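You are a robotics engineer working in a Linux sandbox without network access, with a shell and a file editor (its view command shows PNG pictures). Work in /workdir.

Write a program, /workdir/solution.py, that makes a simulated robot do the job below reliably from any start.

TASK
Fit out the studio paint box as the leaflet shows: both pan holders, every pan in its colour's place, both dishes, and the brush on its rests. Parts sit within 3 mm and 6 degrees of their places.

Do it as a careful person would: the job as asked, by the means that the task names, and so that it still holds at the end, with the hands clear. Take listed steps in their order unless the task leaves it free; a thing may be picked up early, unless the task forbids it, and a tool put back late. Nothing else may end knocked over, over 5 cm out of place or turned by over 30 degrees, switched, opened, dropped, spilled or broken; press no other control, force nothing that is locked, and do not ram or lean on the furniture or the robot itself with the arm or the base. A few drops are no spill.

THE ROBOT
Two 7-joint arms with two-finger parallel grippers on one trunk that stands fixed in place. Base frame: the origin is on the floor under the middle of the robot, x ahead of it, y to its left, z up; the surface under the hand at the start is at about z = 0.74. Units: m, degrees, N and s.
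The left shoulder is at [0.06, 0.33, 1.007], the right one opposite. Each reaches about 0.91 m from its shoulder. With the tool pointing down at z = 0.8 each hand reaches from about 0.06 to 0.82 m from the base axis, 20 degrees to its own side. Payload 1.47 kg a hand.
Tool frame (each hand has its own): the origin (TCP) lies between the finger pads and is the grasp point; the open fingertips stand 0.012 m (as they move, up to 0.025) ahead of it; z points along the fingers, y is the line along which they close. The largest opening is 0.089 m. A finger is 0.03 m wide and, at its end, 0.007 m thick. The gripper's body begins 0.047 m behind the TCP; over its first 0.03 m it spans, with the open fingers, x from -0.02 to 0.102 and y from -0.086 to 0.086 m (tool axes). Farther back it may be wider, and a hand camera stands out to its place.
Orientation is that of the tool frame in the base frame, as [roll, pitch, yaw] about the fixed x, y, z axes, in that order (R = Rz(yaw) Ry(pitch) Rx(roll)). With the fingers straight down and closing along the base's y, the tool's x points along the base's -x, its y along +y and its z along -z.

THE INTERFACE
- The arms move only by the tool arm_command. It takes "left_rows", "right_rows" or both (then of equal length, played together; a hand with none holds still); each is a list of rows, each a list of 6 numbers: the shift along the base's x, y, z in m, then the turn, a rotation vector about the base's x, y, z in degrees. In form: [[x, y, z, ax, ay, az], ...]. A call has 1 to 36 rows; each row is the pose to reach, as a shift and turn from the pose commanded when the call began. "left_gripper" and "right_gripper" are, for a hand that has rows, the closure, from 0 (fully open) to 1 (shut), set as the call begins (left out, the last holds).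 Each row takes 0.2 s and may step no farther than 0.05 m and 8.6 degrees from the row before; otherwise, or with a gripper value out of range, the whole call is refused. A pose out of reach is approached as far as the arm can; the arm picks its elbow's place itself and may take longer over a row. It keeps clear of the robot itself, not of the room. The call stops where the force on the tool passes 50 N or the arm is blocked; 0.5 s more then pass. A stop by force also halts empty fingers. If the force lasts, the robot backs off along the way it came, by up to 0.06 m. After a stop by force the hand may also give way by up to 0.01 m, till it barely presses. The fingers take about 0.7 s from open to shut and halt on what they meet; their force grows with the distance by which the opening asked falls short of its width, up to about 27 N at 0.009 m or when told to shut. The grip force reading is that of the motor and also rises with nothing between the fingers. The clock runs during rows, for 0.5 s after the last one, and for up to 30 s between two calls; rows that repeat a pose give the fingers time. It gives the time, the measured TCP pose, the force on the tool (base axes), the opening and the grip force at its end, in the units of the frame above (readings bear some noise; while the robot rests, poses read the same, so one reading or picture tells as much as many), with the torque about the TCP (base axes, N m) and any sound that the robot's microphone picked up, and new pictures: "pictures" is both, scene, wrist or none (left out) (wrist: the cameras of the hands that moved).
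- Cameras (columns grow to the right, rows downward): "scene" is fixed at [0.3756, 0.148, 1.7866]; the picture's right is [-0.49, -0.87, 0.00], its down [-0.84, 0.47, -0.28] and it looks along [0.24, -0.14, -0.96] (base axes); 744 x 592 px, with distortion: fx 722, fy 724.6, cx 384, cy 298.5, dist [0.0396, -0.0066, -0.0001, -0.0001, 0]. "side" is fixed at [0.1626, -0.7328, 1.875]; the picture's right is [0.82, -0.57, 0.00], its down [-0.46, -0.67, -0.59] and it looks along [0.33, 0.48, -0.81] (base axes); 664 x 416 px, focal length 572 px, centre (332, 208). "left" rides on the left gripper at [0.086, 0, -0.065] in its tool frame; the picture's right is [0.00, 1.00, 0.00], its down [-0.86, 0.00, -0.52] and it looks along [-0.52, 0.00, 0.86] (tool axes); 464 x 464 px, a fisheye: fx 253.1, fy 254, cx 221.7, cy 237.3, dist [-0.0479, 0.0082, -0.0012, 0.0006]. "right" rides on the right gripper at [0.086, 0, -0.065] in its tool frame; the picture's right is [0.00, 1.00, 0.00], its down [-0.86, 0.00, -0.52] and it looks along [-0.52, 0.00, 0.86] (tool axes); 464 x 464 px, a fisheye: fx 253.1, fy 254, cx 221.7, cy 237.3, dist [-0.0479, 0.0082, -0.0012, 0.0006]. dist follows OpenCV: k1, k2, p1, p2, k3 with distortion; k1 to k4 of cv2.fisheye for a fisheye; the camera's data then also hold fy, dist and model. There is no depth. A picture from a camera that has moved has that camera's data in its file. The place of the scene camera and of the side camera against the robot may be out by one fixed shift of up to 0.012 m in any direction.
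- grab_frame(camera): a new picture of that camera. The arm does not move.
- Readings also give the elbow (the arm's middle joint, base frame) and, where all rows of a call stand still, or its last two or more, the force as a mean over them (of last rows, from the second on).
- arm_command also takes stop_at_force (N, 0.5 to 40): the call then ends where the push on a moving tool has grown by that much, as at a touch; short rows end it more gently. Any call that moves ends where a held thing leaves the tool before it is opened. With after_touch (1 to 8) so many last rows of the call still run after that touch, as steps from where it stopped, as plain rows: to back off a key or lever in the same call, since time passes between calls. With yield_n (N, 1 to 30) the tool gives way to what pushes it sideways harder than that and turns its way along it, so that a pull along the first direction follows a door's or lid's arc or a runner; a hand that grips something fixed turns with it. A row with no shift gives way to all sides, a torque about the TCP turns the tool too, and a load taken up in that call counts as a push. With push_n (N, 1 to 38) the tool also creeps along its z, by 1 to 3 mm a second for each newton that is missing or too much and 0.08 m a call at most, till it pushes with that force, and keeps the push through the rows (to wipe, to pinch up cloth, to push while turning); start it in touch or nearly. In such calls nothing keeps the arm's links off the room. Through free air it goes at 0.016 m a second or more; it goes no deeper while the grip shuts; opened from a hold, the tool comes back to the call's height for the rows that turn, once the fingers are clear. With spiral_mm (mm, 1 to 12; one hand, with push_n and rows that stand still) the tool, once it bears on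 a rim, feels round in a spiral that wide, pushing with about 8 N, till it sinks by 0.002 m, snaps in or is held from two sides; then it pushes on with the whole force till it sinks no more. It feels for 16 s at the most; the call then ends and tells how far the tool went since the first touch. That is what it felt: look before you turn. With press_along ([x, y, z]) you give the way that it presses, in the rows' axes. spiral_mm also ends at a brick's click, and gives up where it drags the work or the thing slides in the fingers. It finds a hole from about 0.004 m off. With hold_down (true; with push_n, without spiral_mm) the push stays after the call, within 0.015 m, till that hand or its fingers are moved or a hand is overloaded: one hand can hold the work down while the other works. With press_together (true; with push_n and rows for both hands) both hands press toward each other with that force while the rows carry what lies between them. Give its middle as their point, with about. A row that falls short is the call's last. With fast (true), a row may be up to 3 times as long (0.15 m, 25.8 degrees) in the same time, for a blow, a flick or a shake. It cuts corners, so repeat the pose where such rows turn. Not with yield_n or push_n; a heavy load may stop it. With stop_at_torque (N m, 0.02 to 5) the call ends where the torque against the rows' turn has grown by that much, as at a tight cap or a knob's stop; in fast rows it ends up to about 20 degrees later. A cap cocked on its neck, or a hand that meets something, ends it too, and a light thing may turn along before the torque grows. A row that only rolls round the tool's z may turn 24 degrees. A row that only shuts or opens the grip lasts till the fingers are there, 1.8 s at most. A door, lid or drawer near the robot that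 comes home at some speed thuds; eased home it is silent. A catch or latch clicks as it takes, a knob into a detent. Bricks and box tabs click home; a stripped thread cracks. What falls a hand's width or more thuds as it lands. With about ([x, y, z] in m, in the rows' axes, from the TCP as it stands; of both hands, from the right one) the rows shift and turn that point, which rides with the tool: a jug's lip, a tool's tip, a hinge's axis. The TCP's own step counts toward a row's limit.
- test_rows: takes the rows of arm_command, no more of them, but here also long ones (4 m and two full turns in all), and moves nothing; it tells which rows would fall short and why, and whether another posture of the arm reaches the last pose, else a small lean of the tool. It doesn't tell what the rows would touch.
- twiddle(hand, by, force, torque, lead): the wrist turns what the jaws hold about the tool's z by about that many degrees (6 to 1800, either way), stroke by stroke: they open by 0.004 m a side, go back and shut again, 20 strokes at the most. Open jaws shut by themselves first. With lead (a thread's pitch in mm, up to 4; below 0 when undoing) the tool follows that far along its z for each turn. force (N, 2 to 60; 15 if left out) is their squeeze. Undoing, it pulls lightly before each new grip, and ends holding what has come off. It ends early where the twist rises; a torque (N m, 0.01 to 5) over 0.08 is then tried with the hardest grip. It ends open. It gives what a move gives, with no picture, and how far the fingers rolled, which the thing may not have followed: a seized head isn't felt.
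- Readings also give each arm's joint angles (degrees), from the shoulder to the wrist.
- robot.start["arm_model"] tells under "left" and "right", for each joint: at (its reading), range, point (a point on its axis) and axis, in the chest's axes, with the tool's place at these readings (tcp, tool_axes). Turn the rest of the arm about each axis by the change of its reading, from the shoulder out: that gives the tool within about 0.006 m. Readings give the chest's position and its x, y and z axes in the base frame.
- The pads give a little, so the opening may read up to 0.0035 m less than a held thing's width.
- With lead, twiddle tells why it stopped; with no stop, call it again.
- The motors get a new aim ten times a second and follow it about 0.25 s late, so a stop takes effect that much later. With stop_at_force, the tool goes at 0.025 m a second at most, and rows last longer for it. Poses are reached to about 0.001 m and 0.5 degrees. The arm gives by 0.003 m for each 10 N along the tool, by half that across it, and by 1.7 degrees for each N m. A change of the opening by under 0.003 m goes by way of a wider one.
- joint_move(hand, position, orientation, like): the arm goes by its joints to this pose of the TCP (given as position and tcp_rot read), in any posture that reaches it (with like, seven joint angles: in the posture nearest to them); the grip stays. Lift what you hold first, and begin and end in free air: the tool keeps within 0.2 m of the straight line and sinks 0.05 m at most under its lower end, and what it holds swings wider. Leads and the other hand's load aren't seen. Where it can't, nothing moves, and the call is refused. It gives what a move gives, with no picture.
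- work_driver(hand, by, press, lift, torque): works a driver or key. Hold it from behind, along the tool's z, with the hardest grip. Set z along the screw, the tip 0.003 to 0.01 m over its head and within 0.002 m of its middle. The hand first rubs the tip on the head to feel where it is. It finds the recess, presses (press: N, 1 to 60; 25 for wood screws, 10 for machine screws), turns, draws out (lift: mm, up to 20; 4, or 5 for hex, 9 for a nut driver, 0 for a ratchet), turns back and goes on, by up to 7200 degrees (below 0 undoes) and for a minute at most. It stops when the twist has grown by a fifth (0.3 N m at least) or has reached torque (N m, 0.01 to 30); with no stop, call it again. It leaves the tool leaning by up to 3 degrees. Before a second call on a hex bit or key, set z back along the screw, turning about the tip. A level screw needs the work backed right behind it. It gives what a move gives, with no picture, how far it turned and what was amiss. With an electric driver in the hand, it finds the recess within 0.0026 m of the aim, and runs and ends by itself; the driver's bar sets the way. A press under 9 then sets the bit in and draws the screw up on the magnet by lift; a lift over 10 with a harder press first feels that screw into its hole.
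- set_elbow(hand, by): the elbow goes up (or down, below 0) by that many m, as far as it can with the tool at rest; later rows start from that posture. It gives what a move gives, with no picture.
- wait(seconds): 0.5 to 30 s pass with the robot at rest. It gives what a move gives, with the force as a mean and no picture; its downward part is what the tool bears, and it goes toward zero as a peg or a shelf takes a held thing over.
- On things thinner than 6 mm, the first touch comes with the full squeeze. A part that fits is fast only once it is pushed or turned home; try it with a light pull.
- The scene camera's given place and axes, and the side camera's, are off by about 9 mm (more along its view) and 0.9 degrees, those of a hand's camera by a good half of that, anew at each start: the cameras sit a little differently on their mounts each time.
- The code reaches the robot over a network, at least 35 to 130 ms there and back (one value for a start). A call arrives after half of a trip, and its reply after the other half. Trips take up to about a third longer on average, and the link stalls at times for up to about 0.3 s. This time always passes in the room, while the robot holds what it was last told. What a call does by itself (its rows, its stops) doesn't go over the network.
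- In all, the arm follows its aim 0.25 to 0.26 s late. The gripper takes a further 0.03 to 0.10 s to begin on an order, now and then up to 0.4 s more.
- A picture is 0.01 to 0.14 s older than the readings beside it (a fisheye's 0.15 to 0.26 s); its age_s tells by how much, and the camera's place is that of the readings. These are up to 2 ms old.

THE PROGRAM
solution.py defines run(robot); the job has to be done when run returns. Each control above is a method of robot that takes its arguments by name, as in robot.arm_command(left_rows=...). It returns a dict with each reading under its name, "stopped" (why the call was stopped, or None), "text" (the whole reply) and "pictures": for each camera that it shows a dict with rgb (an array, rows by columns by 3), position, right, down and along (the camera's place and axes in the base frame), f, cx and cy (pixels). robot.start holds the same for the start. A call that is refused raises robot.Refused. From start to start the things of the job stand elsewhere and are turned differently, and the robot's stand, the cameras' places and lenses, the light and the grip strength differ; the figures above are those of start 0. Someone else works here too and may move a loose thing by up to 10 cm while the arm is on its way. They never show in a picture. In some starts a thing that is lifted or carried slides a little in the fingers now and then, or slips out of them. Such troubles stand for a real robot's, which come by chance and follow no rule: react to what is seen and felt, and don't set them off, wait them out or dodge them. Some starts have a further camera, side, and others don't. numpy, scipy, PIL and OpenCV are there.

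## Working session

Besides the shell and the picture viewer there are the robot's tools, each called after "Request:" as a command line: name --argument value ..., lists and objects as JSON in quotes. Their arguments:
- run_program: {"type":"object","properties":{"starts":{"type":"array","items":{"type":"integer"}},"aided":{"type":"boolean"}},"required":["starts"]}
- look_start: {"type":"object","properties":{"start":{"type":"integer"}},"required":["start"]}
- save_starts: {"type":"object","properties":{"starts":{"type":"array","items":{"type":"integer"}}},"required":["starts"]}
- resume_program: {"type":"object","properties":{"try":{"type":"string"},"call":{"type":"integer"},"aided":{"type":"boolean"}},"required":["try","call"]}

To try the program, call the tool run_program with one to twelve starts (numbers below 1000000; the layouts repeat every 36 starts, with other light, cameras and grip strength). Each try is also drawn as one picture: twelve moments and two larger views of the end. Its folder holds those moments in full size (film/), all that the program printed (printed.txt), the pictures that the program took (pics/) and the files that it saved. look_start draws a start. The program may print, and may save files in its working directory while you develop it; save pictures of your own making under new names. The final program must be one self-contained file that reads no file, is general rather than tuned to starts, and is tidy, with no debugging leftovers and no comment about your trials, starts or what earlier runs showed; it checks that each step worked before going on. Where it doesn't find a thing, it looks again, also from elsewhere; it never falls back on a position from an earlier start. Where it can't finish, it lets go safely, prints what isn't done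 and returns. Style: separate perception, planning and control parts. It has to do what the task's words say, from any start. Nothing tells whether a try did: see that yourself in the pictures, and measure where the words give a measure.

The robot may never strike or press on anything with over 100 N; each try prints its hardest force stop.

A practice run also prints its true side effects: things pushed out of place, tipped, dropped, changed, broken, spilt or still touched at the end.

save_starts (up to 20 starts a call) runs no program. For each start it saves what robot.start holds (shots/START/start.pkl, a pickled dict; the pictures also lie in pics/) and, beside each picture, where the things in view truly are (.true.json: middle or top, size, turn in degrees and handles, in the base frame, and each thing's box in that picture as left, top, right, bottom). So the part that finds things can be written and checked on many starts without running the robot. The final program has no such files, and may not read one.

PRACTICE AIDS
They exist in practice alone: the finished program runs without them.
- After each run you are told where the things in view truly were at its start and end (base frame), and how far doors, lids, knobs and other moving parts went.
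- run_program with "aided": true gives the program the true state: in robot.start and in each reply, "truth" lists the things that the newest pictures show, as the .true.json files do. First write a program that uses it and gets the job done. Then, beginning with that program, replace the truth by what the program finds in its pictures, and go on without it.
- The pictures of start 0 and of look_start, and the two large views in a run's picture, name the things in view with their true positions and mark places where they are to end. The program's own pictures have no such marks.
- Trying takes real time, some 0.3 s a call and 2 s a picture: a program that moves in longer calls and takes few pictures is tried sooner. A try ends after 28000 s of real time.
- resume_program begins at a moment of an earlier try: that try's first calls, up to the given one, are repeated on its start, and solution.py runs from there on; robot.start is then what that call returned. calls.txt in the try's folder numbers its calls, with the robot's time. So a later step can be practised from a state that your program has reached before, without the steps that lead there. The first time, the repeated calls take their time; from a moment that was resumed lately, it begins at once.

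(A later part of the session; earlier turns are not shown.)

```bash
cd /workdir; cat src/22_fit.py src/24_find.py
```

```text
# ----------------------------------------------------------------------------------------------
# Perception: matching a shape's edges to pictures
# ----------------------------------------------------------------------------------------------

FREE, LEVEL, SLIDING = [0, 1, 2, 3, 4, 5], [0, 1, 2, 5], [0, 1, 5]


def best_pictures(pictures, point, count, cover=Solids()):
    """The nearest pictures that show this point."""
    showing = [p for p in pictures if p.shows(p.project(point[None]))[0] and not cover.hide(p.eye, point[None])[0]]
    return sorted(showing, key=lambda p: np.linalg.norm(p.eye - point))[:count]


def draw_edges(edges, frames, picture):
    """For each pose and edge piece: its ends in the picture, and whether it shows as a clear edge."""
    to_camera = (inverse(picture.frame) @ edges.facing(frames, picture.eye)).astype(np.float32)
    local = transform(to_camera, edges.ends.reshape(-1, 3).astype(np.float32))
    pixels = picture.camera.pixels(local).reshape(len(frames), -1, 2, 2)
    eye = -(origin(to_camera)[:, None] @ to_camera[:, :3, :3])[:, 0]
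    heights = eye @ edges.faces.reshape(-1, 3).T - dot(edges.faces, edges.ends[:, :1]).ravel()
    facing = heights.reshape(len(frames), -1, 2) / np.linalg.norm(eye, axis=1)[:, None, None]
    left, right = facing[..., 0], facing[..., 1]
    clear = np.where(edges.signs != 0, left > 0.2, np.maximum(left, right) > 0.15)
    return pixels, clear & picture.shows((pixels[:, :, 0] + pixels[:, :, 1]) / 2)


def across(pixels):
    """The lengths of pieces in a picture, and the unit vectors to their left."""
    span = pixels[..., 1, :] - pixels[..., 0, :]
    length = np.hypot(span[..., 0], span[..., 1]) + 1e-6
    return length, span[..., ::-1] * np.array([1, -1], np.float32) / length[..., None]


def contrast(difference, signs):
    """The size of a colour difference, counting only channels that have the expected sign."""
    difference = np.where(signs[..., None] * difference < 0, 0, difference)
    return np.sqrt(np.einsum("...i,...i", difference, difference) / difference.shape[-1])


class Score:
    """Rates poses of a model by how well these pictures show it; `width` is the slack in pixels."""

    def __init__(self, pictures, width=1.35):
        self.pictures, self.width = pictures, width
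        self.images = [self.prepare(p.image) for p in pictures]

    def best(self, model, frames, count):
        return frames[np.argsort(-self(model, frames))[:count]]

    def climb(self, model, frames, shift, turn, moves=FREE, rounds=6, count=40):
        """Improve each of these poses by random trials that grow finer; gives them and their scores, best first."""
        random = np.random.default_rng(0)
        spread = np.isin(np.arange(6), moves) * np.repeat([shift, turn], 3)
        rows = np.arange(len(frames))
        for done in range(rounds):
            steps = random.normal(size=(len(frames), count, 6)) * spread * 0.3 ** (done / (rounds - 1))
            steps[:, 0] = 0
            trials = nudge(frames[:, None], steps[..., :3], steps[..., 3:])
            scores = self(model, trials)
            best = np.take_along_axis(steps, np.argsort(-scores, 1)[:, :4, None], 1).mean(1)
            trials[:, 0] = nudge(frames, best[:, :3], best[:, 3:])
            scores[:, 0] = self(model, trials[:, 0])
            frames, values = trials[rows, scores.argmax(1)], scores.max(1)
        order = np.argsort(-values)
        return frames[order], values[order]


class EdgeScore(Score):
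    """The share of a shape's edges that lie on edges in the pictures."""

    FIRM = 0.12

    def prepare(self, image):
        return np.log(cv2.GaussianBlur(image, (0, 0), self.width * 0.55) + 0.1)

    def __call__(self, edges, frames):
        flat = frames.reshape(-1, 4, 4)
        found, sought = np.zeros(len(flat)), np.full(len(flat), 10.0)
        for picture, image in zip(self.pictures, self.images):
            pixels, clear = draw_edges(edges, flat, picture)
            pose_index, piece = np.nonzero(clear)
            pixels = pixels[clear]
            length, left = across(pixels)
            difference = 0
            for share in (0.2, 0.5, 0.8):
                spot = pixels[:, 0] * share + pixels[:, 1] * (1 - share)
                difference += sample(image, spot + self.width * left) - sample(image, spot - self.width * left)
            strength = contrast(difference @ edges.channels / 3, edges.signs[piece].astype(np.float32)) ** 1.5
            found += np.bincount(pose_index, length * strength / (strength + self.FIRM ** 1.5), len(flat))
            sought += np.bincount(pose_index, length, len(flat))
        return (found / sought).reshape(frames.shape[:-2])


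class FaceScore(Score):
    """How well a pan's face has the colour of its middle right up to its border, and no farther."""

    def prepare(self, image):
        return cv2.GaussianBlur(image, (0, 0), self.width * 0.3)

    def __call__(self, face, frames):
        flat = (frames @ face.frame).reshape(-1, 4, 4).astype(np.float32)
        total, weight = np.zeros(len(flat)), 0.3
        for picture, image in zip(self.pictures, self.images):
            pixel = np.linalg.norm(picture.eye - origin(flat[0])) / picture.camera.focal[0]
            slack = max(self.width * pixel, (self.width - 0.7) * 1.2 * MM)
            pixels = picture.project(transform(flat, face.probes(slack)))
            colours = sample(image, pixels)
            apart = colours[:, 1:] - colours[:, :1]
            apart = np.sqrt(np.einsum("...i,...i", apart, apart) / 3).reshape(len(flat), 3, -1)
            step = np.maximum(np.maximum(apart[:, 1], apart[:, 2]) - apart[:, 0], 0)
            rating = 1.6 * np.mean(step / (step + 0.3), 1)
            if not face.painted:
                lighter = colours[:, 0].mean(1) / (colours[:, -apart.shape[2]:].mean((1, 2)) + 0.01)
                rating *= np.clip(1.5 - 5 * saturation(colours[:, 0]), 0, 1) * np.clip(5 * (lighter - 0.95), 0, 1)
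            facing = dot(unit(picture.eye - origin(flat)), flat[:, :3, 2])
            share = np.clip(2 * facing - 0.5, 0, 1) * picture.shows(pixels[:, 0])
            total, weight = total + share * rating, weight + share
        return (total / weight).reshape(frames.shape[:-2])


def saturation(colours):
    """How far colours are from the white of the pans."""
    return np.ptp(colours / np.float32([1, 1, 1.08]), axis=-1) / (colours.mean(-1) + 0.02)


def match_edges(edges, frame, picture, reach, cover):
    """Look across each edge piece for the edge in the picture: points, targets, directions, weights."""
    pixels, clear = (a[0] for a in draw_edges(edges, frame[None], picture))
    placed = edges.at(edges.facing(frame, picture.eye))
    points = placed.ends.mean(1)
    slant = dot(placed.faces, unit(picture.eye - points)[:, None]).min(1)
    clear &= ((edges.signs != 0) | (slant < 0) | (slant > 0.2)) & ~cover.hide(picture.eye, points)
    points, pixels, signs = points[clear], pixels[clear], edges.signs[clear]
    length, left = across(pixels)
    middle = picture.project(points)
    offsets = np.arange(-reach - 1, reach + 1.01, 0.25)
    spots = (middle[:, None, None] + left[:, None, None] * offsets[:, None, None]
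             + (pixels[:, 1] - pixels[:, 0])[:, None, None] * np.linspace(-0.35, 0.35, 7)[:, None])
    profile = sample(picture.image, spots).mean(2)
    slope = contrast((profile[:, 6:] - profile[:, :-6]) @ edges.channels, signs[:, None])
    offsets = offsets[3:-3]
    peaks = (slope[:, 1:-1] >= slope[:, :-2]) & (slope[:, 1:-1] > slope[:, 2:])
    index = np.argmax(peaks * slope[:, 1:-1] * np.exp(-0.5 * (offsets[1:-1] / reach) ** 2), 1) + 1
    rows = np.arange(len(index))
    before, top, after = slope[rows, index - 1], slope[rows, index], slope[rows, index + 1]
    offset = offsets[index] + 0.125 * np.clip((before - after) / (before - 2 * top + after - 1e-9), -1, 1)
    relative = top / (profile.mean((1, 2)) + 0.1)
    weights = peaks[rows, index - 1] * np.minimum(length / 10, 1.5) * relative ** 2 / (relative ** 2 + 0.1 ** 2)
    return points, middle + left * offset[:, None], left, weights


def fit(edges, frame, pictures, moves, reaches=(3, 2, 1.5), cover=Solids(), cameras=()):
    """Move a shape's edges until they meet those in the pictures; the mounts of `cameras` are fitted too.

    Gives the pose, and the share of the edges that were then found in place.
    """
    edges = edges.split(max(np.ptp(edges.ends, axis=(0, 1)).max() / 12, 6 * MM))
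    scales = np.repeat([MM, 1.0], 3)
    quality = 0.0
    for reach in reaches:
        matches = [match_edges(edges, frame, p, reach, cover) for p in pictures]
        weights = np.concatenate([np.zeros(0)] + [m[3] for m in matches])
        if weights.sum() < 2:
            return frame, 0.0
        mounts = [camera.mount for camera in cameras]

        def apply(change):
            step = np.zeros(6)
            step[moves] = change[:len(moves)]
            for camera, mount, part in zip(cameras, mounts, change[len(moves):].reshape(-1, 6) * scales):
                camera.mount = mount @ pose(part[:3], part[3:])
            return nudge(frame, step[:3] * MM, step[3:])

        def misses(change):
            motion = apply(change) @ inverse(frame)
            return np.concatenate([dot(p.project(transform(motion, points)) - targets, left)
                                   for p, (points, targets, left, _) in zip(pictures, matches)])

        count = len(moves) + 6 * len(cameras)
        start = misses(np.zeros(count))
        slopes = np.stack([(misses(0.1 * row) - start) / 0.1 for row in np.eye(count)], 1)
        change = np.zeros(count)
        for tolerance in reach * np.array([1, 0.5, 0.3, 0.25, 0.25]):
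            trust = weights / (1 + ((start + slopes @ change) / tolerance) ** 2)
            change = -np.linalg.solve(slopes.T * trust @ slopes + 0.02 * np.eye(count), slopes.T * trust @ start)
        found = (weights > 0.1) & (np.abs(start + slopes @ change) < 0.8)
        frame, quality = apply(change), found.mean()
    return frame, quality


# ----------------------------------------------------------------------------------------------
# Perception: the large things, found by their colours
# ----------------------------------------------------------------------------------------------

def balance_colours(camera, pictures):
    """Scale a camera's channels so that the table, which fills most of its pictures, reads 1."""
    values = np.concatenate([p.rgb[camera.mask(p.opening) > 0][::37] for p in pictures if p.camera is camera])
    lightness = values.sum(1, dtype=float)
    camera.balance = (1 / np.median(values[lightness > np.median(lightness)], 0)).astype(np.float32)


def mosaic(pictures, points, layer=lambda picture: picture.image, focus=4):
    """What the pictures show at these points, the near and steep views counting most."""
    points = points.astype(np.float32)
    total, weight = 0.0, 1e-9
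    for picture in pictures:
        pixels, sight = picture.project(points), picture.eye.astype(np.float32) - points
        share = picture.shows(pixels) * (0.25 * sight[..., 2] / np.einsum("...i,...i", sight, sight)) ** focus
        total = total + sample(layer(picture), pixels) * share[..., None]
        weight = weight + share
    return total / weight[..., None]


def hue_mask(colours, red, blue):
    """Where the ratios of red and of blue to green lie within these bounds."""
    green = colours[..., 1] + 1e-3
    r, b = colours[..., 0] / green, colours[..., 2] / green
    return ((red[0] < r) & (r < red[1]) & (blue[0] < b) & (b < blue[1]) & (green > 0.05)).astype(np.float32)


HUES = {"box": ((1.1, 1.6), (0.72, 1.05)), "mat": ((0.6, 0.94), (1.02, 1.2)), "holder": ((0.9, 1.05), (1.13, 1.5)),
        "brush": ((1.1, 1.6), (0.0, 0.65)), "table": ((0.93, 1.07), (0.92, 1.07)), "print": ((1.25, 2.0), (0.7, 1.1))}


class Chart:
    """A grid over the table, for pictures from straight above; rows run along x."""

    def __init__(self, cell):
        self.cell = cell
        self.xy = np.stack(np.meshgrid(np.arange(0.2, 1.0, cell), np.arange(-0.72, 0.72, cell), indexing="ij"), -1)

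    def points(self, z):
        return np.concatenate([self.xy, np.full(self.xy.shape[:2] + (1,), z)], -1)

    def footprint(self, solids):
        mask = np.zeros(self.xy.shape[:2], np.uint8)
        for corners in solids.corners():
            cells = np.round((corners[:, :2] - self.xy[0, 0]) / self.cell)[:, ::-1].astype(np.int32)
            cv2.fillConvexPoly(mask, cv2.convexHull(cells), 1)
        return mask

    def best_rectangle(self, mask, size, border):
        """The place and yaw where a rectangle holds most of the mask, with least of it just outside."""
        reach = int((np.hypot(*size[:2]) / 2 + border) / self.cell)
        x, y = np.mgrid[-reach:reach + 1, -reach:reach + 1] * self.cell
        best = -np.inf, None, None
        for yaw in np.arange(0, 180, 4.0):
            c, s = np.cos(np.radians(yaw)), np.sin(np.radians(yaw))
            outside = np.maximum(np.abs(c * x + s * y) - size[0] / 2, np.abs(c * y - s * x) - size[1] / 2)
            inner, outer = outside < 0, (outside >= 0) & (outside < border)
            response = cv2.filter2D(mask, -1, inner / inner.sum() - outer / outer.sum(), borderType=cv2.BORDER_CONSTANT)
            if response.max() > best[0]:
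                best = response.max(), self.xy.reshape(-1, 2)[response.argmax()], yaw
        return best


def find_box(pictures, table):
    chart = Chart(4 * MM)
    top = table + BOX.size[2]
    wood = hue_mask(mosaic(pictures, chart.points(top)), *HUES["box"])
    cover, place, yaw = chart.best_rectangle(wood, BOX.size, 16 * MM)
    if cover < 0.25:
        return None
    frames = level(*place, top, yaw + np.array([0, 180]))
    score = EdgeScore(best_pictures(pictures, origin(frames[0]), 8), width=2.5)
    frames, scores = score.climb(BOX.edges, frames, 4 * MM, 2, SLIDING)
    return Thing(BOX, frames[0], scores[0])


def calibrate(cameras, pictures, box):
    """Fit the cameras' mounts and the box's pose together, trying the box either way round."""
    views = [p for camera in cameras
             for p in best_pictures([p for p in pictures if p.camera is camera], box.position, 9)]
    outline = Edges.outline(rectangle(*BOX.size[:2] / MM), 0)
    frame, _ = fit(outline, box.frame, views, LEVEL, (16, 12, 8, 5, 3), cameras=cameras)
    frames = frame @ spin(2, np.array([0, 180]))
    frame = frames[EdgeScore(views, width=1.8)(BOX.edges, frames).argmax()]
    box.frame, box.quality = fit(BOX.edges, frame, views, LEVEL, (3, 2, 1.5, 1.5), cameras=cameras)


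def find_mats(pictures, table):
    chart = Chart(4 * MM)
    top = table + MAT.size[2]
    colours = mosaic(pictures, chart.points(top))
    mask = np.maximum(hue_mask(colours, *HUES["mat"]), hue_mask(colours, *HUES["holder"]))
    mats = []
    while True:
        cover, place, yaw = chart.best_rectangle(mask, MAT.size, 16 * MM)
        if cover < 0.5:
            return mats
        guess = level(*place, top - MAT.size[2] / 2, yaw)
        views = best_pictures(pictures, origin(guess), 8)
        frames, _ = EdgeScore(views, width=2.5).climb(MAT.edges, guess[None], 5 * MM, 2, SLIDING, count=100)
        mats.append(Thing(MAT, *fit(MAT.edges, frames[0], views, SLIDING)))
        mask[chart.footprint(mats[-1].solids) > 0] = 0


def find_leaflet(pictures, table):
    """Slide the board's plane away from the robot until its two large brown panels appear on it."""
    cell = 6 * MM
    depths, sideways, heights = np.arange(0.6, 1.0, cell), np.arange(-0.5, 0.5, cell), np.arange(0, 0.13, cell)
    boards = level(depths, 0, table, -90)
    u, v = np.meshgrid(sideways, heights)
    points = transform(boards @ LEAFLET_SLOPE, np.c_[u.ravel(), v.ravel(), 0 * u.ravel()])
    brown = mosaic(pictures, points, lambda p: hue_mask(p.image, *HUES["print"])[..., None].repeat(2, 2), focus=2)
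    u, v = np.meshgrid(np.arange(-35, 36) * cell / MM, heights / MM)
    panels = sum((x0 < u) & (u < x1) & (y0 < v) & (v < y1) for x0, x1, y0, y1 in LEAFLET_PANELS).astype(np.float32)
    fits = np.array([cv2.matchTemplate(layer, panels - panels.mean(), cv2.TM_CCORR)[0]
                     for layer in brown[..., 0].reshape(len(depths), len(heights), -1).astype(np.float32)])
    i, j = np.unravel_index(fits.argmax(), fits.shape)
    frame = boards[i] @ pose([sideways[j + 35], 0, 0])
    views = best_pictures(pictures, origin(frame @ LEAFLET_SLOPE @ pose([0.05, 0.06, 0])), 6)
    frames, _ = EdgeScore(views, width=3).climb(LEAFLET.edges, frame[None], 6 * MM, 2, SLIDING, count=150)
    leaflet = Thing(LEAFLET, *fit(LEAFLET.edges, frames[0], views, SLIDING, (5, 3, 2)))
    return leaflet if leaflet.quality > 0.3 else None


def read_leaflet(pictures, leaflet):
    """The colour that the leaflet's view from above shows in each pocket, for each size of pan."""
    paints = {}
    for row in ROWS:
        pockets = np.c_[pocket_places(row.count), np.full(row.count, row.y)]
        spots = np.c_[LEAFLET_PLAN_MIDDLE + LEAFLET_PLAN_SCALE * pockets, np.zeros(row.count)] * MM
        spots = transform(leaflet.frame @ LEAFLET_SLOPE, spots)
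        paints[row.pan] = np.array([colour_at(spot, best_pictures(pictures, spot, 3)) for spot in spots]) / LEAFLET_SHADE
    return paints


def colour_at(point, views):
    patch = np.stack(grid([-1, 0, 1], [-1, 0, 1]), -1)
    return np.median([sample(p.image, p.project(point[None]) + patch).mean(0) for p in views] or [[0, 0, 0]], 0)


def find_long_things(shapes, hue, pictures, table, known):
    """One thing for each of these shapes: long patches of their colour, each matched in every way it can lie."""
    chart = Chart(3 * MM)
    hidden = chart.footprint(known) > 0
    masks = {z: hue_mask(mosaic(pictures, chart.points(z)), *HUES[hue]) * ~hidden
             for z in table + np.array([12, 25]) * MM}
    found, missing, smallest = [], list(shapes), shapes[-1]
    for _ in range(len(shapes) + 2):
        cover, place, yaw, z = max(((*chart.best_rectangle(mask, smallest.size, 12 * MM), z)
                                    for z, mask in masks.items()), key=lambda patch: patch[0])
        if cover < 0.2 or not missing:
            break
        guess, views = level(*place, z, yaw), best_pictures(pictures, np.r_[place, z], 5)
        thing = max((match_long_thing(shape, guess, views) for shape in set(missing)), key=lambda t: t.quality)
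        if thing.quality > 0.4:
            found.append(thing)
            missing.remove(thing.shape)
        for mask in masks.values():
            mask[chart.footprint(smallest.solids.at(guess).grown(8 * MM)) > 0] = 0
    return found


def match_long_thing(shape, guess, views):
    along, aside, lift, flip = grid(np.arange(-12, 13, 4) * MM, np.arange(-9, 10, 3) * MM, np.arange(-14, 9, 3.5) * MM,
                                    [0, 180] if shape is BRUSH else [0])
    frames = guess @ pose(np.c_[along, aside, lift]) @ spin(2, flip)
    rough, fine = EdgeScore(views, width=2.2), EdgeScore(views)
    frames, _ = rough.climb(shape.edges, rough.best(shape.edges, frames, 8), 2 * MM, 1.5, rounds=3, count=25)
    frames, _ = fine.climb(shape.edges, frames, 1 * MM, 0.8, rounds=3, count=25)
    return level_or_leaning(shape, frames[0], views)


def level_or_leaning(shape, frame, views):
    """Fit a shape from this guess; it counts as level unless leaning fits clearly better."""
    leaning, _ = fit(shape.edges, frame, views, FREE)
    leaning = shape.edges.facing(leaning, origin(leaning) + UP)
    flat, _ = fit(shape.edges, level(*origin(leaning), yaw_of(leaning)), views, LEVEL)
    scores = EdgeScore(views)(shape.edges, np.array([flat, leaning]))
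    return Thing(shape, leaning, scores[1]) if scores[1] > scores[0] + 0.04 else Thing(shape, flat, scores[0])


def find_clutter(pictures, table, known):
    """Whatever else covers a wide patch of the table, or is no table at all, as low and high blocks."""
    chart = Chart(6 * MM)
    colours = mosaic(pictures, chart.points(table + 5 * MM))
    other = (hue_mask(colours, *HUES["table"]) == 0) & (chart.footprint(known.grown(8 * MM)) == 0)
    other = cv2.morphologyEx(other.astype(np.uint8), cv2.MORPH_CLOSE, np.ones((2, 2)))
    other &= cv2.dilate(cv2.morphologyEx(other, cv2.MORPH_OPEN, np.ones((7, 7))), np.ones((7, 7)))
    spans = []
    for mask, height in ((other, 12), (cv2.erode(other, np.ones((5, 5))), 45)):
        for x, row in zip(chart.xy[::2, 0, 0] / MM, mask[::2]):
            ends = (np.flatnonzero(np.diff(np.r_[0, row, 0])) - 0.5) * chart.cell + chart.xy[0, 0, 1]
            spans += [(x - 6, x + 6, y0, y1, 0, height) for y0, y1 in ends.reshape(-1, 2) / MM]
    return Solids.spanning(*spans).at(level(0, 0, table))
```

```bash
cd /workdir; cat src/26_pans.py src/30_reach.py src/40_control.py
```

```text
# ----------------------------------------------------------------------------------------------
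# Perception: pans and dishes, found where a small patch of even colour has a closed border
# ----------------------------------------------------------------------------------------------

def even_patches(picture, floors, cover):
    """Where such patches lie if they are a pan's height over the ground, and their areas (mm2)."""
    image = cv2.GaussianBlur(picture.image, (0, 0), 0.8)
    slope = np.sqrt(sum(cv2.Sobel(image, -1, *way) ** 2 for way in ((1, 0), (0, 1))).mean(2)) / 8 / (image.mean(2) + 0.4)
    patches = []
    for limit in (0.015, 0.035):
        even = (slope < limit) | (picture.camera.mask(picture.opening) == 0)
        _, _, stats, middles = cv2.connectedComponentsWithStats(even.astype(np.uint8), connectivity=4)
        compact = (stats[:, 4] >= 8) & (stats[:, 4] > 0.3 * stats[:, 2] * stats[:, 3])
        patches.append(np.c_[middles, stats[:, 4]][compact])
    patches = np.concatenate(patches)
    rays = rotate(picture.frame, picture.camera.rays(patches[:, :2]))
    rays, counts = rays[rays[:, 2] < -0.45], patches[rays[:, 2] < -0.45, 2]
    points = np.tile(origin(floors.frames[0]), (len(rays), 1))
    for _ in range(3):
        ranges = (floors.top(points) + 11 * MM - picture.eye[2]) / rays[:, 2]
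        points = picture.eye + rays * ranges[:, None]
    areas = counts * (ranges / picture.camera.focal[0] / MM) ** 2 / -rays[:, 2]
    return np.c_[points, areas][(ranges < 0.42) & ~cover.hide(picture.eye, points)]


def agreed_spots(patches, areas, radius, least):
    """Where at least so many pictures have a patch whose area lies within these bounds, the surest first."""
    kept = [p[(areas[0] < p[:, 3]) & (p[:, 3] < areas[1]), :3] for p in patches]
    points, sources = np.concatenate(kept), np.repeat(np.arange(len(kept)), [len(k) for k in kept])
    together = np.linalg.norm(points[:, None, :2] - points[:, :2], axis=2) < radius
    votes = np.array([len(set(sources[row])) for row in together], int)
    spots = []
    for index in np.argsort(-votes)[:np.sum(votes >= least)]:
        spot = points[together[index]].mean(0)
        if all(np.linalg.norm((spot - other)[:2]) > 1.25 * radius for other in spots):
            spots.append(spot)
    return spots


def match_dish(spot, pictures, floors):
    views = best_pictures(pictures, spot, 5)
    x, y, lift = grid(np.arange(-10, 11, 2.5) * MM, np.arange(-10, 11, 2.5) * MM, np.arange(4, 20, 3) * MM)
    frames = level(spot[0] + x, spot[1] + y, floors.top(spot) + lift)
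    rough, fine = EdgeScore(views, 2.0), EdgeScore(views)
    frames, _ = rough.climb(DISH.edges, rough.best(DISH.edges, frames, 5), 1.2 * MM, 7, rounds=3, count=30)
    frames, _ = fine.climb(DISH.edges, frames, 0.7 * MM, 4, rounds=4, count=30)
    return level_or_leaning(DISH, frames[0], views)


LEANS = pose(turn=[(25, 0, 0), (-25, 0, 0), (0, 35, 0), (0, -35, 0)])


def depth_below(shape, frame):
    """How far a shape's body reaches below its origin at this pose."""
    return np.abs(frame[..., 2, :3]) @ shape.size / 2


def match_pan(spot, pictures, floors, solids):
    """The pan that the pictures show best near a spot: level on any face, or leaning where the ground is uneven."""
    x, y, yaw = grid(np.arange(-6, 7, 3) * MM, np.arange(-6, 7, 3) * MM, np.arange(0, 180, 15))
    around = np.c_[x, y, 0 * x]
    solids, floor = solids.near(spot, 0.15), floors.top(spot + around)
    lowest = floors.top(spot + 3 * around[::12]).min()
    uneven = solids.top(spot + 3 * around[::12]).max() > lowest + 2 * MM
    views = best_pictures(pictures, np.r_[spot[:2], floor.max() + 10 * MM], 5, solids)
    rough, fine = FaceScore(views[:3], 2.8), FaceScore(views)
    found = [Thing(HALF_PAN, pose(spot), 0.0)]

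    def search(face, frames, moves, rounds, doubt):
        frames = frames[solids.near(spot, 40 * MM).distances(origin(frames)).min(0, initial=1) > 4 * MM]
        if len(frames):
            frames, scores = fine.climb(face, rough.best(face, frames, 4), 1.4 * MM, 6, moves, rounds, 5 * rounds)
            found.append(Thing(face.shape, frames[0], scores[0] - doubt))

    for face in FACES:
        flat = level(spot[0] + x, spot[1] + y, floor + face.size[2] / 2, yaw) @ face.lie
        search(face, flat, SLIDING, 5, 0 if face.painted else 0.04)
        if face.painted and uneven:
            search(face, np.concatenate([level(spot[0] + x, spot[1] + y, lowest + depth_below(face.shape, lean), yaw)
                                         @ lean for lean in LEANS]), FREE, 8, 0.08)
    return read_paint(max(found, key=lambda pan: pan.quality), pictures, solids)


def read_paint(pan, pictures, solids):
    """Tell a pan's painted face from its white base, by colour or by a lighter rim; the pan is turned over to suit."""
    def look(frame):
        points = transform(frame @ face.frame, face.probes(0))
        facing = [p for p in pictures if unit(p.eye - points[0]) @ frame[:3, 2] > 0.3]
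        views = best_pictures(facing, points[0], 5, solids)
        if not views:
            return 0.12 - 0.1 * (frame[2, 2] < -0.7), frame, None
        tint = colour_at(points[0], views)
        rim = np.median([np.quantile(sample(p.image, p.project(np.split(points[1:], 3)[1])).mean(1), 0.3) for p in views])
        return saturation(tint) + max(rim / (tint.mean() + 0.02) - 1, 0), frame, tint

    face = Face(pan.shape)
    a, b = look(pan.frame), look(pan.frame @ spin(1, 180)); pan.dbg = (round(float(a[0]), 2), round(float(b[0]), 2))
    _, pan.frame, pan.tint = max(a, b, key=lambda side: side[0])
    return pan


def tint_distance(a, b):
    """Between every colour of a (rows) and of b (columns): mostly by hue, a little by lightness."""
    a, b = (np.c_[c / (c.sum(1, keepdims=True) + 0.01), 0.15 * np.log(c.mean(1) + 0.05)] for c in (a, b))
    return np.linalg.norm(a[:, None] - b, axis=2)


# ----------------------------------------------------------------------------------------------
# Planning: what the arms can reach
# ----------------------------------------------------------------------------------------------

def tool_pose(position, yaw, tilt=0.0):
    """Fingers down; yaw 0 has the camera on the robot's side, and a tilt over 0 raises it."""
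    return pose(position) @ spin(2, yaw) @ spin(1, 180.0 + np.asarray(tilt))


class Reach:
    """One arm with its elbow up: which tool poses suit it, and how it turns between them."""

    STRETCH_MARGIN = 10 * MM
    NEAREST_WRIST = 0.2
    LEAST_BEND = 14.0
    MOST_TWIST = 138.0

    def __init__(self, model, chest):
        points, axes = np.array(model["point"]) + chest, np.array(model["axis"])
        along = np.array(model["tool_axes"])[2]
        self.shoulder = points[1]
        self.upper = np.linalg.norm(points[3] - points[1])
        self.fore = np.linalg.norm(points[5] - points[3])
        self.skew = np.arccos(abs(unit(points[5] - points[3]) @ axes[4]))
        to_tool = model["tcp"] + chest - points[5]
        self.length = to_tool @ along
        self.offset = np.linalg.norm(to_tool - self.length * along)
        self.signs = np.sign(axes[0][2]), -np.sign(axes[6] @ along)

    def bearing(self, position):
        d = position - self.shoulder
        return np.degrees(np.arctan2(d[..., 1], d[..., 0]))

    def posture(self, tools):
        """The wrist's place and distance from the shoulder, its bend, and the last joint's twist."""
        along = tools[..., :3, 2]
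        back = origin(tools) - self.length * along
        forearm = unit((origin(tools) - self.shoulder) * [1, 1, 0]) + UP * 0.5
        for _ in range(5):
            outward = unit(forearm - along * dot(forearm, along)[..., None])
            wrist = back - self.offset * outward
            d = wrist - self.shoulder
            span = np.linalg.norm(d, axis=-1)
            cosine = (span ** 2 + self.fore ** 2 - self.upper ** 2) / (2 * span * self.fore)
            slope = np.arcsin(d[..., 2] / span) - np.arccos(np.clip(cosine, -1, 1)) - self.skew
            forearm = unit(d * [1, 1, 0]) * np.cos(slope)[..., None] + UP * np.sin(slope)[..., None]
        bend = np.degrees(np.arccos(np.clip(dot(forearm, along), -1, 1)))
        upward = unit(d * [1, 1, 0]) * -np.sin(slope)[..., None] + UP * np.cos(slope)[..., None]
        bend = np.where(dot(along, upward) < 0, bend, -bend)
        x = tools[..., :3, 0]
        twist = np.degrees(np.arctan2(dot(np.cross(x, outward), along), dot(x, outward)))
        return wrist, span, bend, twist

    def strain(self, tools):
        """0 for an easy pose, about 1 near a limit, and infinite beyond it."""
        wrist, span, bend, twist = self.posture(tools)
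        slack = np.stack([(self.upper + self.fore - self.STRETCH_MARGIN - span) / 0.015,
                          (span - self.NEAREST_WRIST) / 0.04,
                          (bend - self.LEAST_BEND) / 12,
                          (self.MOST_TWIST - np.abs(twist)) / 30,
                          (wrist[..., 2] - origin(tools)[..., 2] - 0.07) / 0.04])
        return np.where(slack.min(0) < 0, np.inf, np.sum(np.maximum(1 - slack, 0) ** 2, 0))

    def _coordinates(self, tool):
        tilt = turn_between(-UP, tool[:3, 2])
        yaw = yaw_of(pose(turn=-tilt) @ tool)
        return np.r_[origin(tool), tilt, wrap(yaw - self.bearing(origin(tool)))]

    def between(self, start, goal):
        """Closely spaced poses on a straight line, turning the way that the last joint allows."""
        a, b = self._coordinates(start), self._coordinates(goal)
        count = 2 + int(max(np.linalg.norm(b[:3] - a[:3]) / 0.008, np.abs(b[3:] - a[3:]).max() / 3))
        c = np.linspace(a, b, count)
        yaw = c[:, 6] + self.bearing(c[:, :3]) + 180
        return nudge(tool_pose(c[:, :3], yaw), turn=c[:, 3:6])

    def joints_like(self, tool):
        """Rough joint angles of the elbow-up posture at a pose."""
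        _, _, bend, twist = self.posture(tool)
        return [float(v) for v in (self.signs[0] * self.bearing(origin(tool)), 0, 0, 110, 0, bend,
                                   self.signs[1] * twist)]


# ----------------------------------------------------------------------------------------------
# Control
# ----------------------------------------------------------------------------------------------

class Trouble(Exception):
    """A step did not go as planned."""


class Arm:
    """Turns paths into calls for one arm, and keeps its newest readings."""

    ROW_TURN = 7.0
    MOST_ROWS = 20

    def __init__(self, robot, side):
        self.robot, self.side = robot, side
        self._read(robot.start)
        self.reach = Reach(robot.start["arm_model"][side], np.array(robot.start["chest position"]))
        self.camera = Camera(robot.start["pictures"][side], self.tool)

    def _read(self, reply):
        self.tool = pose(reply[self.side + "_position"])
        self.tool[:3, :3] = Rotation.from_euler("xyz", reply[self.side + "_tcp_rot"], degrees=True).as_matrix()
        self.opening = reply[self.side + "_gripper_width"]
        self.joints = reply[self.side + "_joint angles"]
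        return reply

    def _rows(self, tools):
        tools = np.asarray(tools)
        return np.c_[origin(tools) - origin(self.tool), turn_of(tools @ inverse(self.tool))].tolist()

    def _command(self, tools, opening=None, **options):
        options[self.side + "_rows"] = self._rows(tools)
        if opening is not None:
            options[self.side + "_gripper"] = closure_for(opening)
        return self._read(self.robot.arm_command(**options))

    def _spaced(self, path, step):
        """Poses along a path, one a row, slowing down toward its end."""
        path = np.concatenate([[self.tool], path])
        shifts = np.diff(origin(path), axis=0)
        turns = turn_of(path[1:] @ inverse(path[:-1]))
        rows = np.maximum(np.linalg.norm(shifts, axis=1) / step, np.linalg.norm(turns, axis=1) / self.ROW_TURN)
        along = np.r_[0, np.cumsum(rows + 1e-9)]
        ease = min(0.4, along[-1] / 3)
        marks = np.r_[np.linspace(0, along[-1] - ease, int(along[-1] - ease) + 2)[1:], along[-1]]
        leg = np.clip(np.searchsorted(along, marks) - 1, 0, len(rows) - 1)
        share = ((marks - along[leg]) / np.diff(along)[leg])[:, None]
        return nudge(path[leg], shifts[leg] * share, turns[leg] * share)

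    def follow(self, path, step=40 * MM, opening=None):
        """Go along closely spaced poses to the last one."""
        tools = self._spaced(path, step)
        for part in np.array_split(tools, (len(tools) - 1) // self.MOST_ROWS + 1):
            reply = self._command(part, opening)
            if reply["stopped"] or np.linalg.norm(origin(part[-1]) - origin(self.tool)) > 6 * MM:
                raise Trouble(f"the {self.side} hand stopped short: {reply['stopped'] or 'out of reach'}")

    def swing(self, tool):
        """Go by the joints to the elbow-up posture at this pose."""
        angles = Rotation.from_matrix(tool[:3, :3]).as_euler("xyz", degrees=True)
        self._read(self.robot.joint_move(hand=self.side, position=origin(tool).tolist(),
                                         orientation=angles.tolist(), like=self.reach.joints_like(tool)))

    def photograph(self):
        reply = self._command([self.tool], pictures="wrist")
        return Picture(self.camera, reply["pictures"][self.side]["rgb"], self.tool, self.opening)
```

```bash
cd /workdir; cat dev/data.py dev/hook.py dev/collect.py dev/fake.py dev/t2.py dev/t11.py dev/t7.py
```

```text
import pickle, glob, json, sys, numpy as np, cv2, importlib.util, os
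sys.path.insert(0,'/workdir/dev')
from mont import mont
PATH='/tmp/sol_dev%d.py'%os.getpid()
def module():
    src=''.join(open(f).read() for f in sorted(glob.glob('/workdir/src/*.py')))
    open(PATH,'w').write(src)
    spec=importlib.util.spec_from_file_location('sol_dev',PATH); m=importlib.util.module_from_spec(spec); sys.modules['sol_dev']=m; spec.loader.exec_module(m); import linecache; linecache.getlines(PATH); return m
S=module()
def unpack(rep):
    rep=dict(rep)
    if rep.get('pictures'): rep['pictures']={k:dict(v,rgb=cv2.imdecode(v['rgb'],1)) for k,v in rep['pictures'].items()}
    return rep
def tool(rep,h):
    T=S.pose(rep[h+'_position']); T[:3,:3]=S.Rotation.from_euler('xyz',rep[h+'_tcp_rot'],degrees=True).as_matrix(); return T
def load(path):
    log=pickle.load(open(path+'/rec.pkl','rb')); st=unpack(log[0][2])
    cams={h:S.Camera(st['pictures'][h],tool(st,h)) for h in S.SIDES}; P=[]
    for n,(name,kw,rep) in enumerate(log[1:]):
        for h,p in (unpack(rep).get('pictures') or {}).items():
            if h in cams and h+'_position' in rep:
                P.append(S.Picture(cams[h],p['rgb'],tool(rep,h),rep[h+'_gripper_width'])); P[-1].call=n+1; P[-1].side=h
    return cams,P,log
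def surveydir(i): return sorted(glob.glob(f'/workdir/data/start{i}'))[-1]
def truth(i):
    T={}
    for f in glob.glob(f'/workdir/shots/{i}/pics/*.true.json'):
        for t in json.load(open(f))['things']: T[t['name']]=t
    return T
def bgr(a,gain=1): return np.clip(a*gain,0,255).astype(np.uint8)[:,:,::-1].copy()


# ---- dev hook (not part of the final program) ----
import pickle as _pickle, time as _time, traceback as _tb


class _Recorder:
    def __init__(self, robot):
        self._robot, self.Refused, self.start, self.log = robot, robot.Refused, robot.start, []
        self.log.append(("start", {}, self._pack(robot.start)))

    @staticmethod
    def _pack(reply):
        reply = dict(reply)
        if reply.get("pictures"):
            reply["pictures"] = {k: dict(v, rgb=cv2.imencode(".png", v["rgb"])[1]) for k, v in reply["pictures"].items()}
        return reply

    def __getattr__(self, name):
        def call(**kw):
            try:
                reply = getattr(self._robot, name)(**kw)
            except self.Refused as e:
                self.log.append((name, kw, {"refused": str(e)}))
                raise
            self.log.append((name, kw, self._pack(reply)))
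            return reply
        return call


_plain_run = run


def run(robot):
    rec = _Recorder(robot)
    t0, c0 = _time.time(), _time.process_time()
    try:
        _plain_run(rec)
    except Exception:
        print(_tb.format_exc())
    _pickle.dump(rec.log, open("rec.pkl", "wb"))
    print("calls %d real %.0fs cpu %.0fs" % (len(rec.log), _time.time() - t0, _time.process_time() - c0))
def view_pose(camera, target, yaw, tilt, distance):
    tools = tool_pose(np.zeros(3), yaw, tilt)
    sight = camera.mount[:3, :3] @ np.array([0, -0.26, 0.966])
    offset = origin(camera.mount) + sight * np.asarray(distance)[..., None]
    return nudge(tools, target - (tools[..., :3, :3] @ offset[..., None])[..., 0])


def best_view(arm, target, yaw, tilt, distance):
    dyaw, dtilt, back = grid(np.arange(-60, 61, 10), np.arange(-10, 31, 5), [0, 0.03, 0.06, 0.09])
    inward = unit((arm.reach.shoulder - target) * [1, 1, 0])
    tools = view_pose(arm.camera, target + back[:, None] * inward, yaw + dyaw, np.clip(tilt + dtilt, -20, 35), distance)
    cost = arm.reach.strain(tools) + (dyaw / 40) ** 2 + (dtilt / 15) ** 2 + (back / 0.05) ** 2
    return tools[np.argmin(cost)] if np.isfinite(cost.min()) else None


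def run(robot):
    arms = [Arm(robot, s) for s in SIDES]
    box = [t for t in robot.start["truth"] if "box" in t["name"]]
    parks = [tool_pose([0.33, 0.48 * s, 0.98], 180 + 20 * s) for s in (1, -1)]
    for arm, park in zip(arms, parks):
        arm.swing(park)
    for arm, park, s in zip(arms, parks, (1, -1)):
        for x, tilt, ys in ((0.41, 0, (0.5, 0.3, 0.1)), (0.6, 10, (0.1, 0.3, 0.5)), (0.79, 22, (0.5, 0.3, 0.1))):
            for y in ys:
                target = np.array([x, y * s, 0.745])
                tool = best_view(arm, target, 180 + arm.reach.bearing(target), tilt, 0.24)
                arm.follow(arm.reach.between(arm.tool, tool))
                arm.photograph()
        target = np.array(box[0]["centre"] if box else [0.55, 0, 0.755])
        for yaw, tilt in ((0, -15), (70, 5), (105, 20), (0, 25), (-70, 5), (-105, 20)):
            tool = best_view(arm, target, 180 + arm.reach.bearing(target) + yaw, tilt, 0.19)
            if tool is None:
                print("no view", yaw)
                continue
            arm.follow(arm.reach.between(arm.tool, tool))
            arm.photograph()
        arm.follow(arm.reach.between(arm.tool, park))
"""Kinematic stand-in for dry runs of motion code."""
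import pickle, numpy as np, sys
sys.path.insert(0,'/workdir')
import solution as S
class Fake:
    class Refused(Exception): pass
    def __init__(s,i):
        s.start=pickle.load(open(f'/workdir/shots/{i}/start.pkl','rb')); s.st=dict(s.start)
        import json; s.start['truth']=json.load(open(f'/workdir/shots/{i}/pics/000_scene.true.json'))['things']
    def joint_move(s,hand,position,orientation,like):
        s.st=dict(s.st); s.st[hand+'_position']=position; s.st[hand+'_tcp_rot']=orientation; return s.st
    def arm_command(s,**k):
        s.st=dict(s.st)
        for h in S.SIDES:
            if h+'_rows' in k:
                r=np.array([[0]*6]+k[h+'_rows']); d=np.diff(r,axis=0)
                assert np.linalg.norm(d[:,:3],axis=1).max()<.05 and np.linalg.norm(d[:,3:],axis=1).max()<8.6,d
                s.st[h+'_position']=np.array(s.st[h+'_position'])+r[-1,:3]
                s.st[h+'_tcp_rot']=(S.Rotation.from_rotvec(r[-1,3:],degrees=True)*S.Rotation.from_euler('xyz',s.st[h+'_tcp_rot'],degrees=True)).as_euler('xyz',degrees=True)
                if 'pictures' in k and len(sys.argv)>2: print(h,np.round(s.st[h+'_position'],3),np.round(s.st[h+'_tcp_rot']))
        return s.st
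S._plain_run(Fake(int(sys.argv[1])))
from data import *
import time
def ids(): return sorted(int(d[19:]) for d in glob.glob('/workdir/data/start*'))
def prep(i,verbose=False):
    cams,P,log=load(surveydir(i)); T=truth(i)
    for c in cams.values(): S.balance_colours(c,P)
    t=time.time(); m0=[c.mount for c in cams.values()]
    box=S.find_box(P[:9]+P[15:24],0.74); b0=box.frame; q0=box.quality
    S.calibrate(list(cams.values()),P,box)
    tb=T['studio paint box']
    if verbose: print(i,'first',np.round((S.origin(b0)-tb['centre'])[:2]*1000,1),round(S.wrap(S.yaw_of(b0)-tb['yaw'])),round(q0,2),'cal',np.round((box.position-tb['centre'])*1000,1),round(S.wrap(S.yaw_of(box.frame)-tb['yaw']),1),round(box.quality,2),
      [np.round(np.r_[S.origin(S.inverse(a)@c.mount)*1000,S.turn_of(S.inverse(a)@c.mount)],1).tolist() for a,c in zip(m0,cams.values())],'%.1fs'%(time.time()-t))
    return cams,P,box,T
if __name__=='__main__':
    for i in ids(): prep(i,True)
from t2 import *
from types import SimpleNamespace as NS
import contextlib
@contextlib.contextmanager
def tm(n,d):
    t=time.process_time(); yield; d[n]=d.get(n,0)+time.process_time()-t
def run(i,D):
    with tm('prep',D): cams,P,box,T=prep(i); table=box.position[2]-.018
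    with tm('mats',D): mats=S.find_mats(P,table)
    with tm('leaf',D): L=S.find_leaflet(P,table); paints=S.read_leaflet(P,L)
    with tm('long',D): H=S.find_long_things(S.HOLDERS,'holder',P,table,L.solids); B=S.find_long_things([S.BRUSH],'brush',P,table,L.solids)
    with tm('clut',D): cl=S.find_clutter(P,table,S.Solids.join([t.solids for t in [box,L]+mats]))
    known=[box]+mats+H+B; ground=S.Solids.spanning((-500,2000,-2000,2000,-40,0)).at(S.level(0,0,table))
    floors=S.Solids.join([ground,S.Solids(box.solids.frames[:1],box.solids.halves[:1])]+[m.solids for m in mats])
    with tm('nov',D): cv=S.Solids.join([t.solids for t in H+B+[L]]); A=[S.even_patches(p,floors,cv) for p in P[:9]+P[15:24]]
    with tm('dish',D): Ds=sorted([S.match_dish(p,P,floors) for p in S.agreed_spots(A,(500,2600),.016,2)],key=lambda d:-d.quality)
    print(i,'D',[(round(S.lean_of(d.frame)),round(float(d.quality),2)) for d in Ds[:3]],end='')
    known+=Ds[:2]; solids=S.Solids.join([ground,L.solids]+[t.solids for t in known]); found=[]; n=0
    with tm('pans',D):
      for b in S.agreed_spots(A,(25,560),.009,2):
        if S.Solids.join([t.solids for t in Ds[:2]+[f for f in found if f.quality>.45]]).top(b)>0: continue
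        found.append(S.match_pan(b,P,floors,solids)); n+=1
    found.sort(key=lambda t:-t.quality); keep=[]
    for f in found:
        if all(k.solids.distances(f.position)>.004 for k in keep): keep.append(f)
    out=[]; seen=set()
    for a in keep:
        t=min((t for t in T.values() if t['name'].endswith('pan')),key=lambda t:np.linalg.norm(a.position-t['centre']))
        e=(a.position-t['centre'])*1000+[0,0,1]; d=S.tint_distance(a.tint[None],paints[a.shape])[0] if a.tint is not None else np.ones(1)
        tag='%d%s%d:%d'%(a.quality*100,a.shape.name[0],d.argmin(),d.min()*100)+(' %s'%(a.dbg,) if S.lean_of(a.frame)>60 or d.argmin()==6 and a.shape is S.HALF_PAN else '')
        if np.linalg.norm(e)<12:
            seen.add(t['name']); ok=a.shape.name in t['name'] and np.abs(e).max()<1.6 and abs(S.lean_of(a.frame)-t['tilt'])<10
            if not ok or t['tilt']>60: out.append('[%s %s %d %d %s]'%(tag,t['name'][:8],t['tilt'],S.lean_of(a.frame),'ok' if ok else np.round(e)))
        elif a.quality>.3: out.append('(%s %d,%d l%d)'%(tag,*(a.position[:2]*1000),S.lean_of(a.frame)))
    print('   ',n,' '.join(out),'MISSED' ,[n for n in T if n.endswith('pan') and n not in seen])
if __name__=='__main__':
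    D={}; I=[int(a) for a in sys.argv[1:]] or ids()
    for i in I: run(i,D)
    print({k:round(v/len(I),1) for k,v in D.items()})
from t2 import *
def crop(p,c,r=24,k=4):
    u=p.project(c[None])[0]; M=np.array([[k,0,r*k-k*u[0]],[0,k,r*k-k*u[1]]],np.float32)
    return cv2.warpAffine(bgr(p.image*150),M,(2*r*k,2*r*k),flags=cv2.INTER_CUBIC),M
if __name__=='__main__':
    ims=[]
    for a in sys.argv[1:]:
        i,n=a.split(':'); cams,P,box,T=prep(int(i))
        c=np.array([float(v) for v in n.split(',')])/1000 if ',' in n else np.array([t for k,t in T.items() if k.startswith(n)][0]['centre'])
        V=S.best_pictures(P,c,3)
        for p in V+[V[-1]]*(3-len(V)):
            im,M=crop(p,c,34,2); cv2.putText(im,'%s %d'%(a[:12],np.linalg.norm(p.eye-c)*1000),(2,10),0,.4,(0,255,255)); ims.append(im)
    mont(ims,9,'/workdir/v/a.png',1)
```

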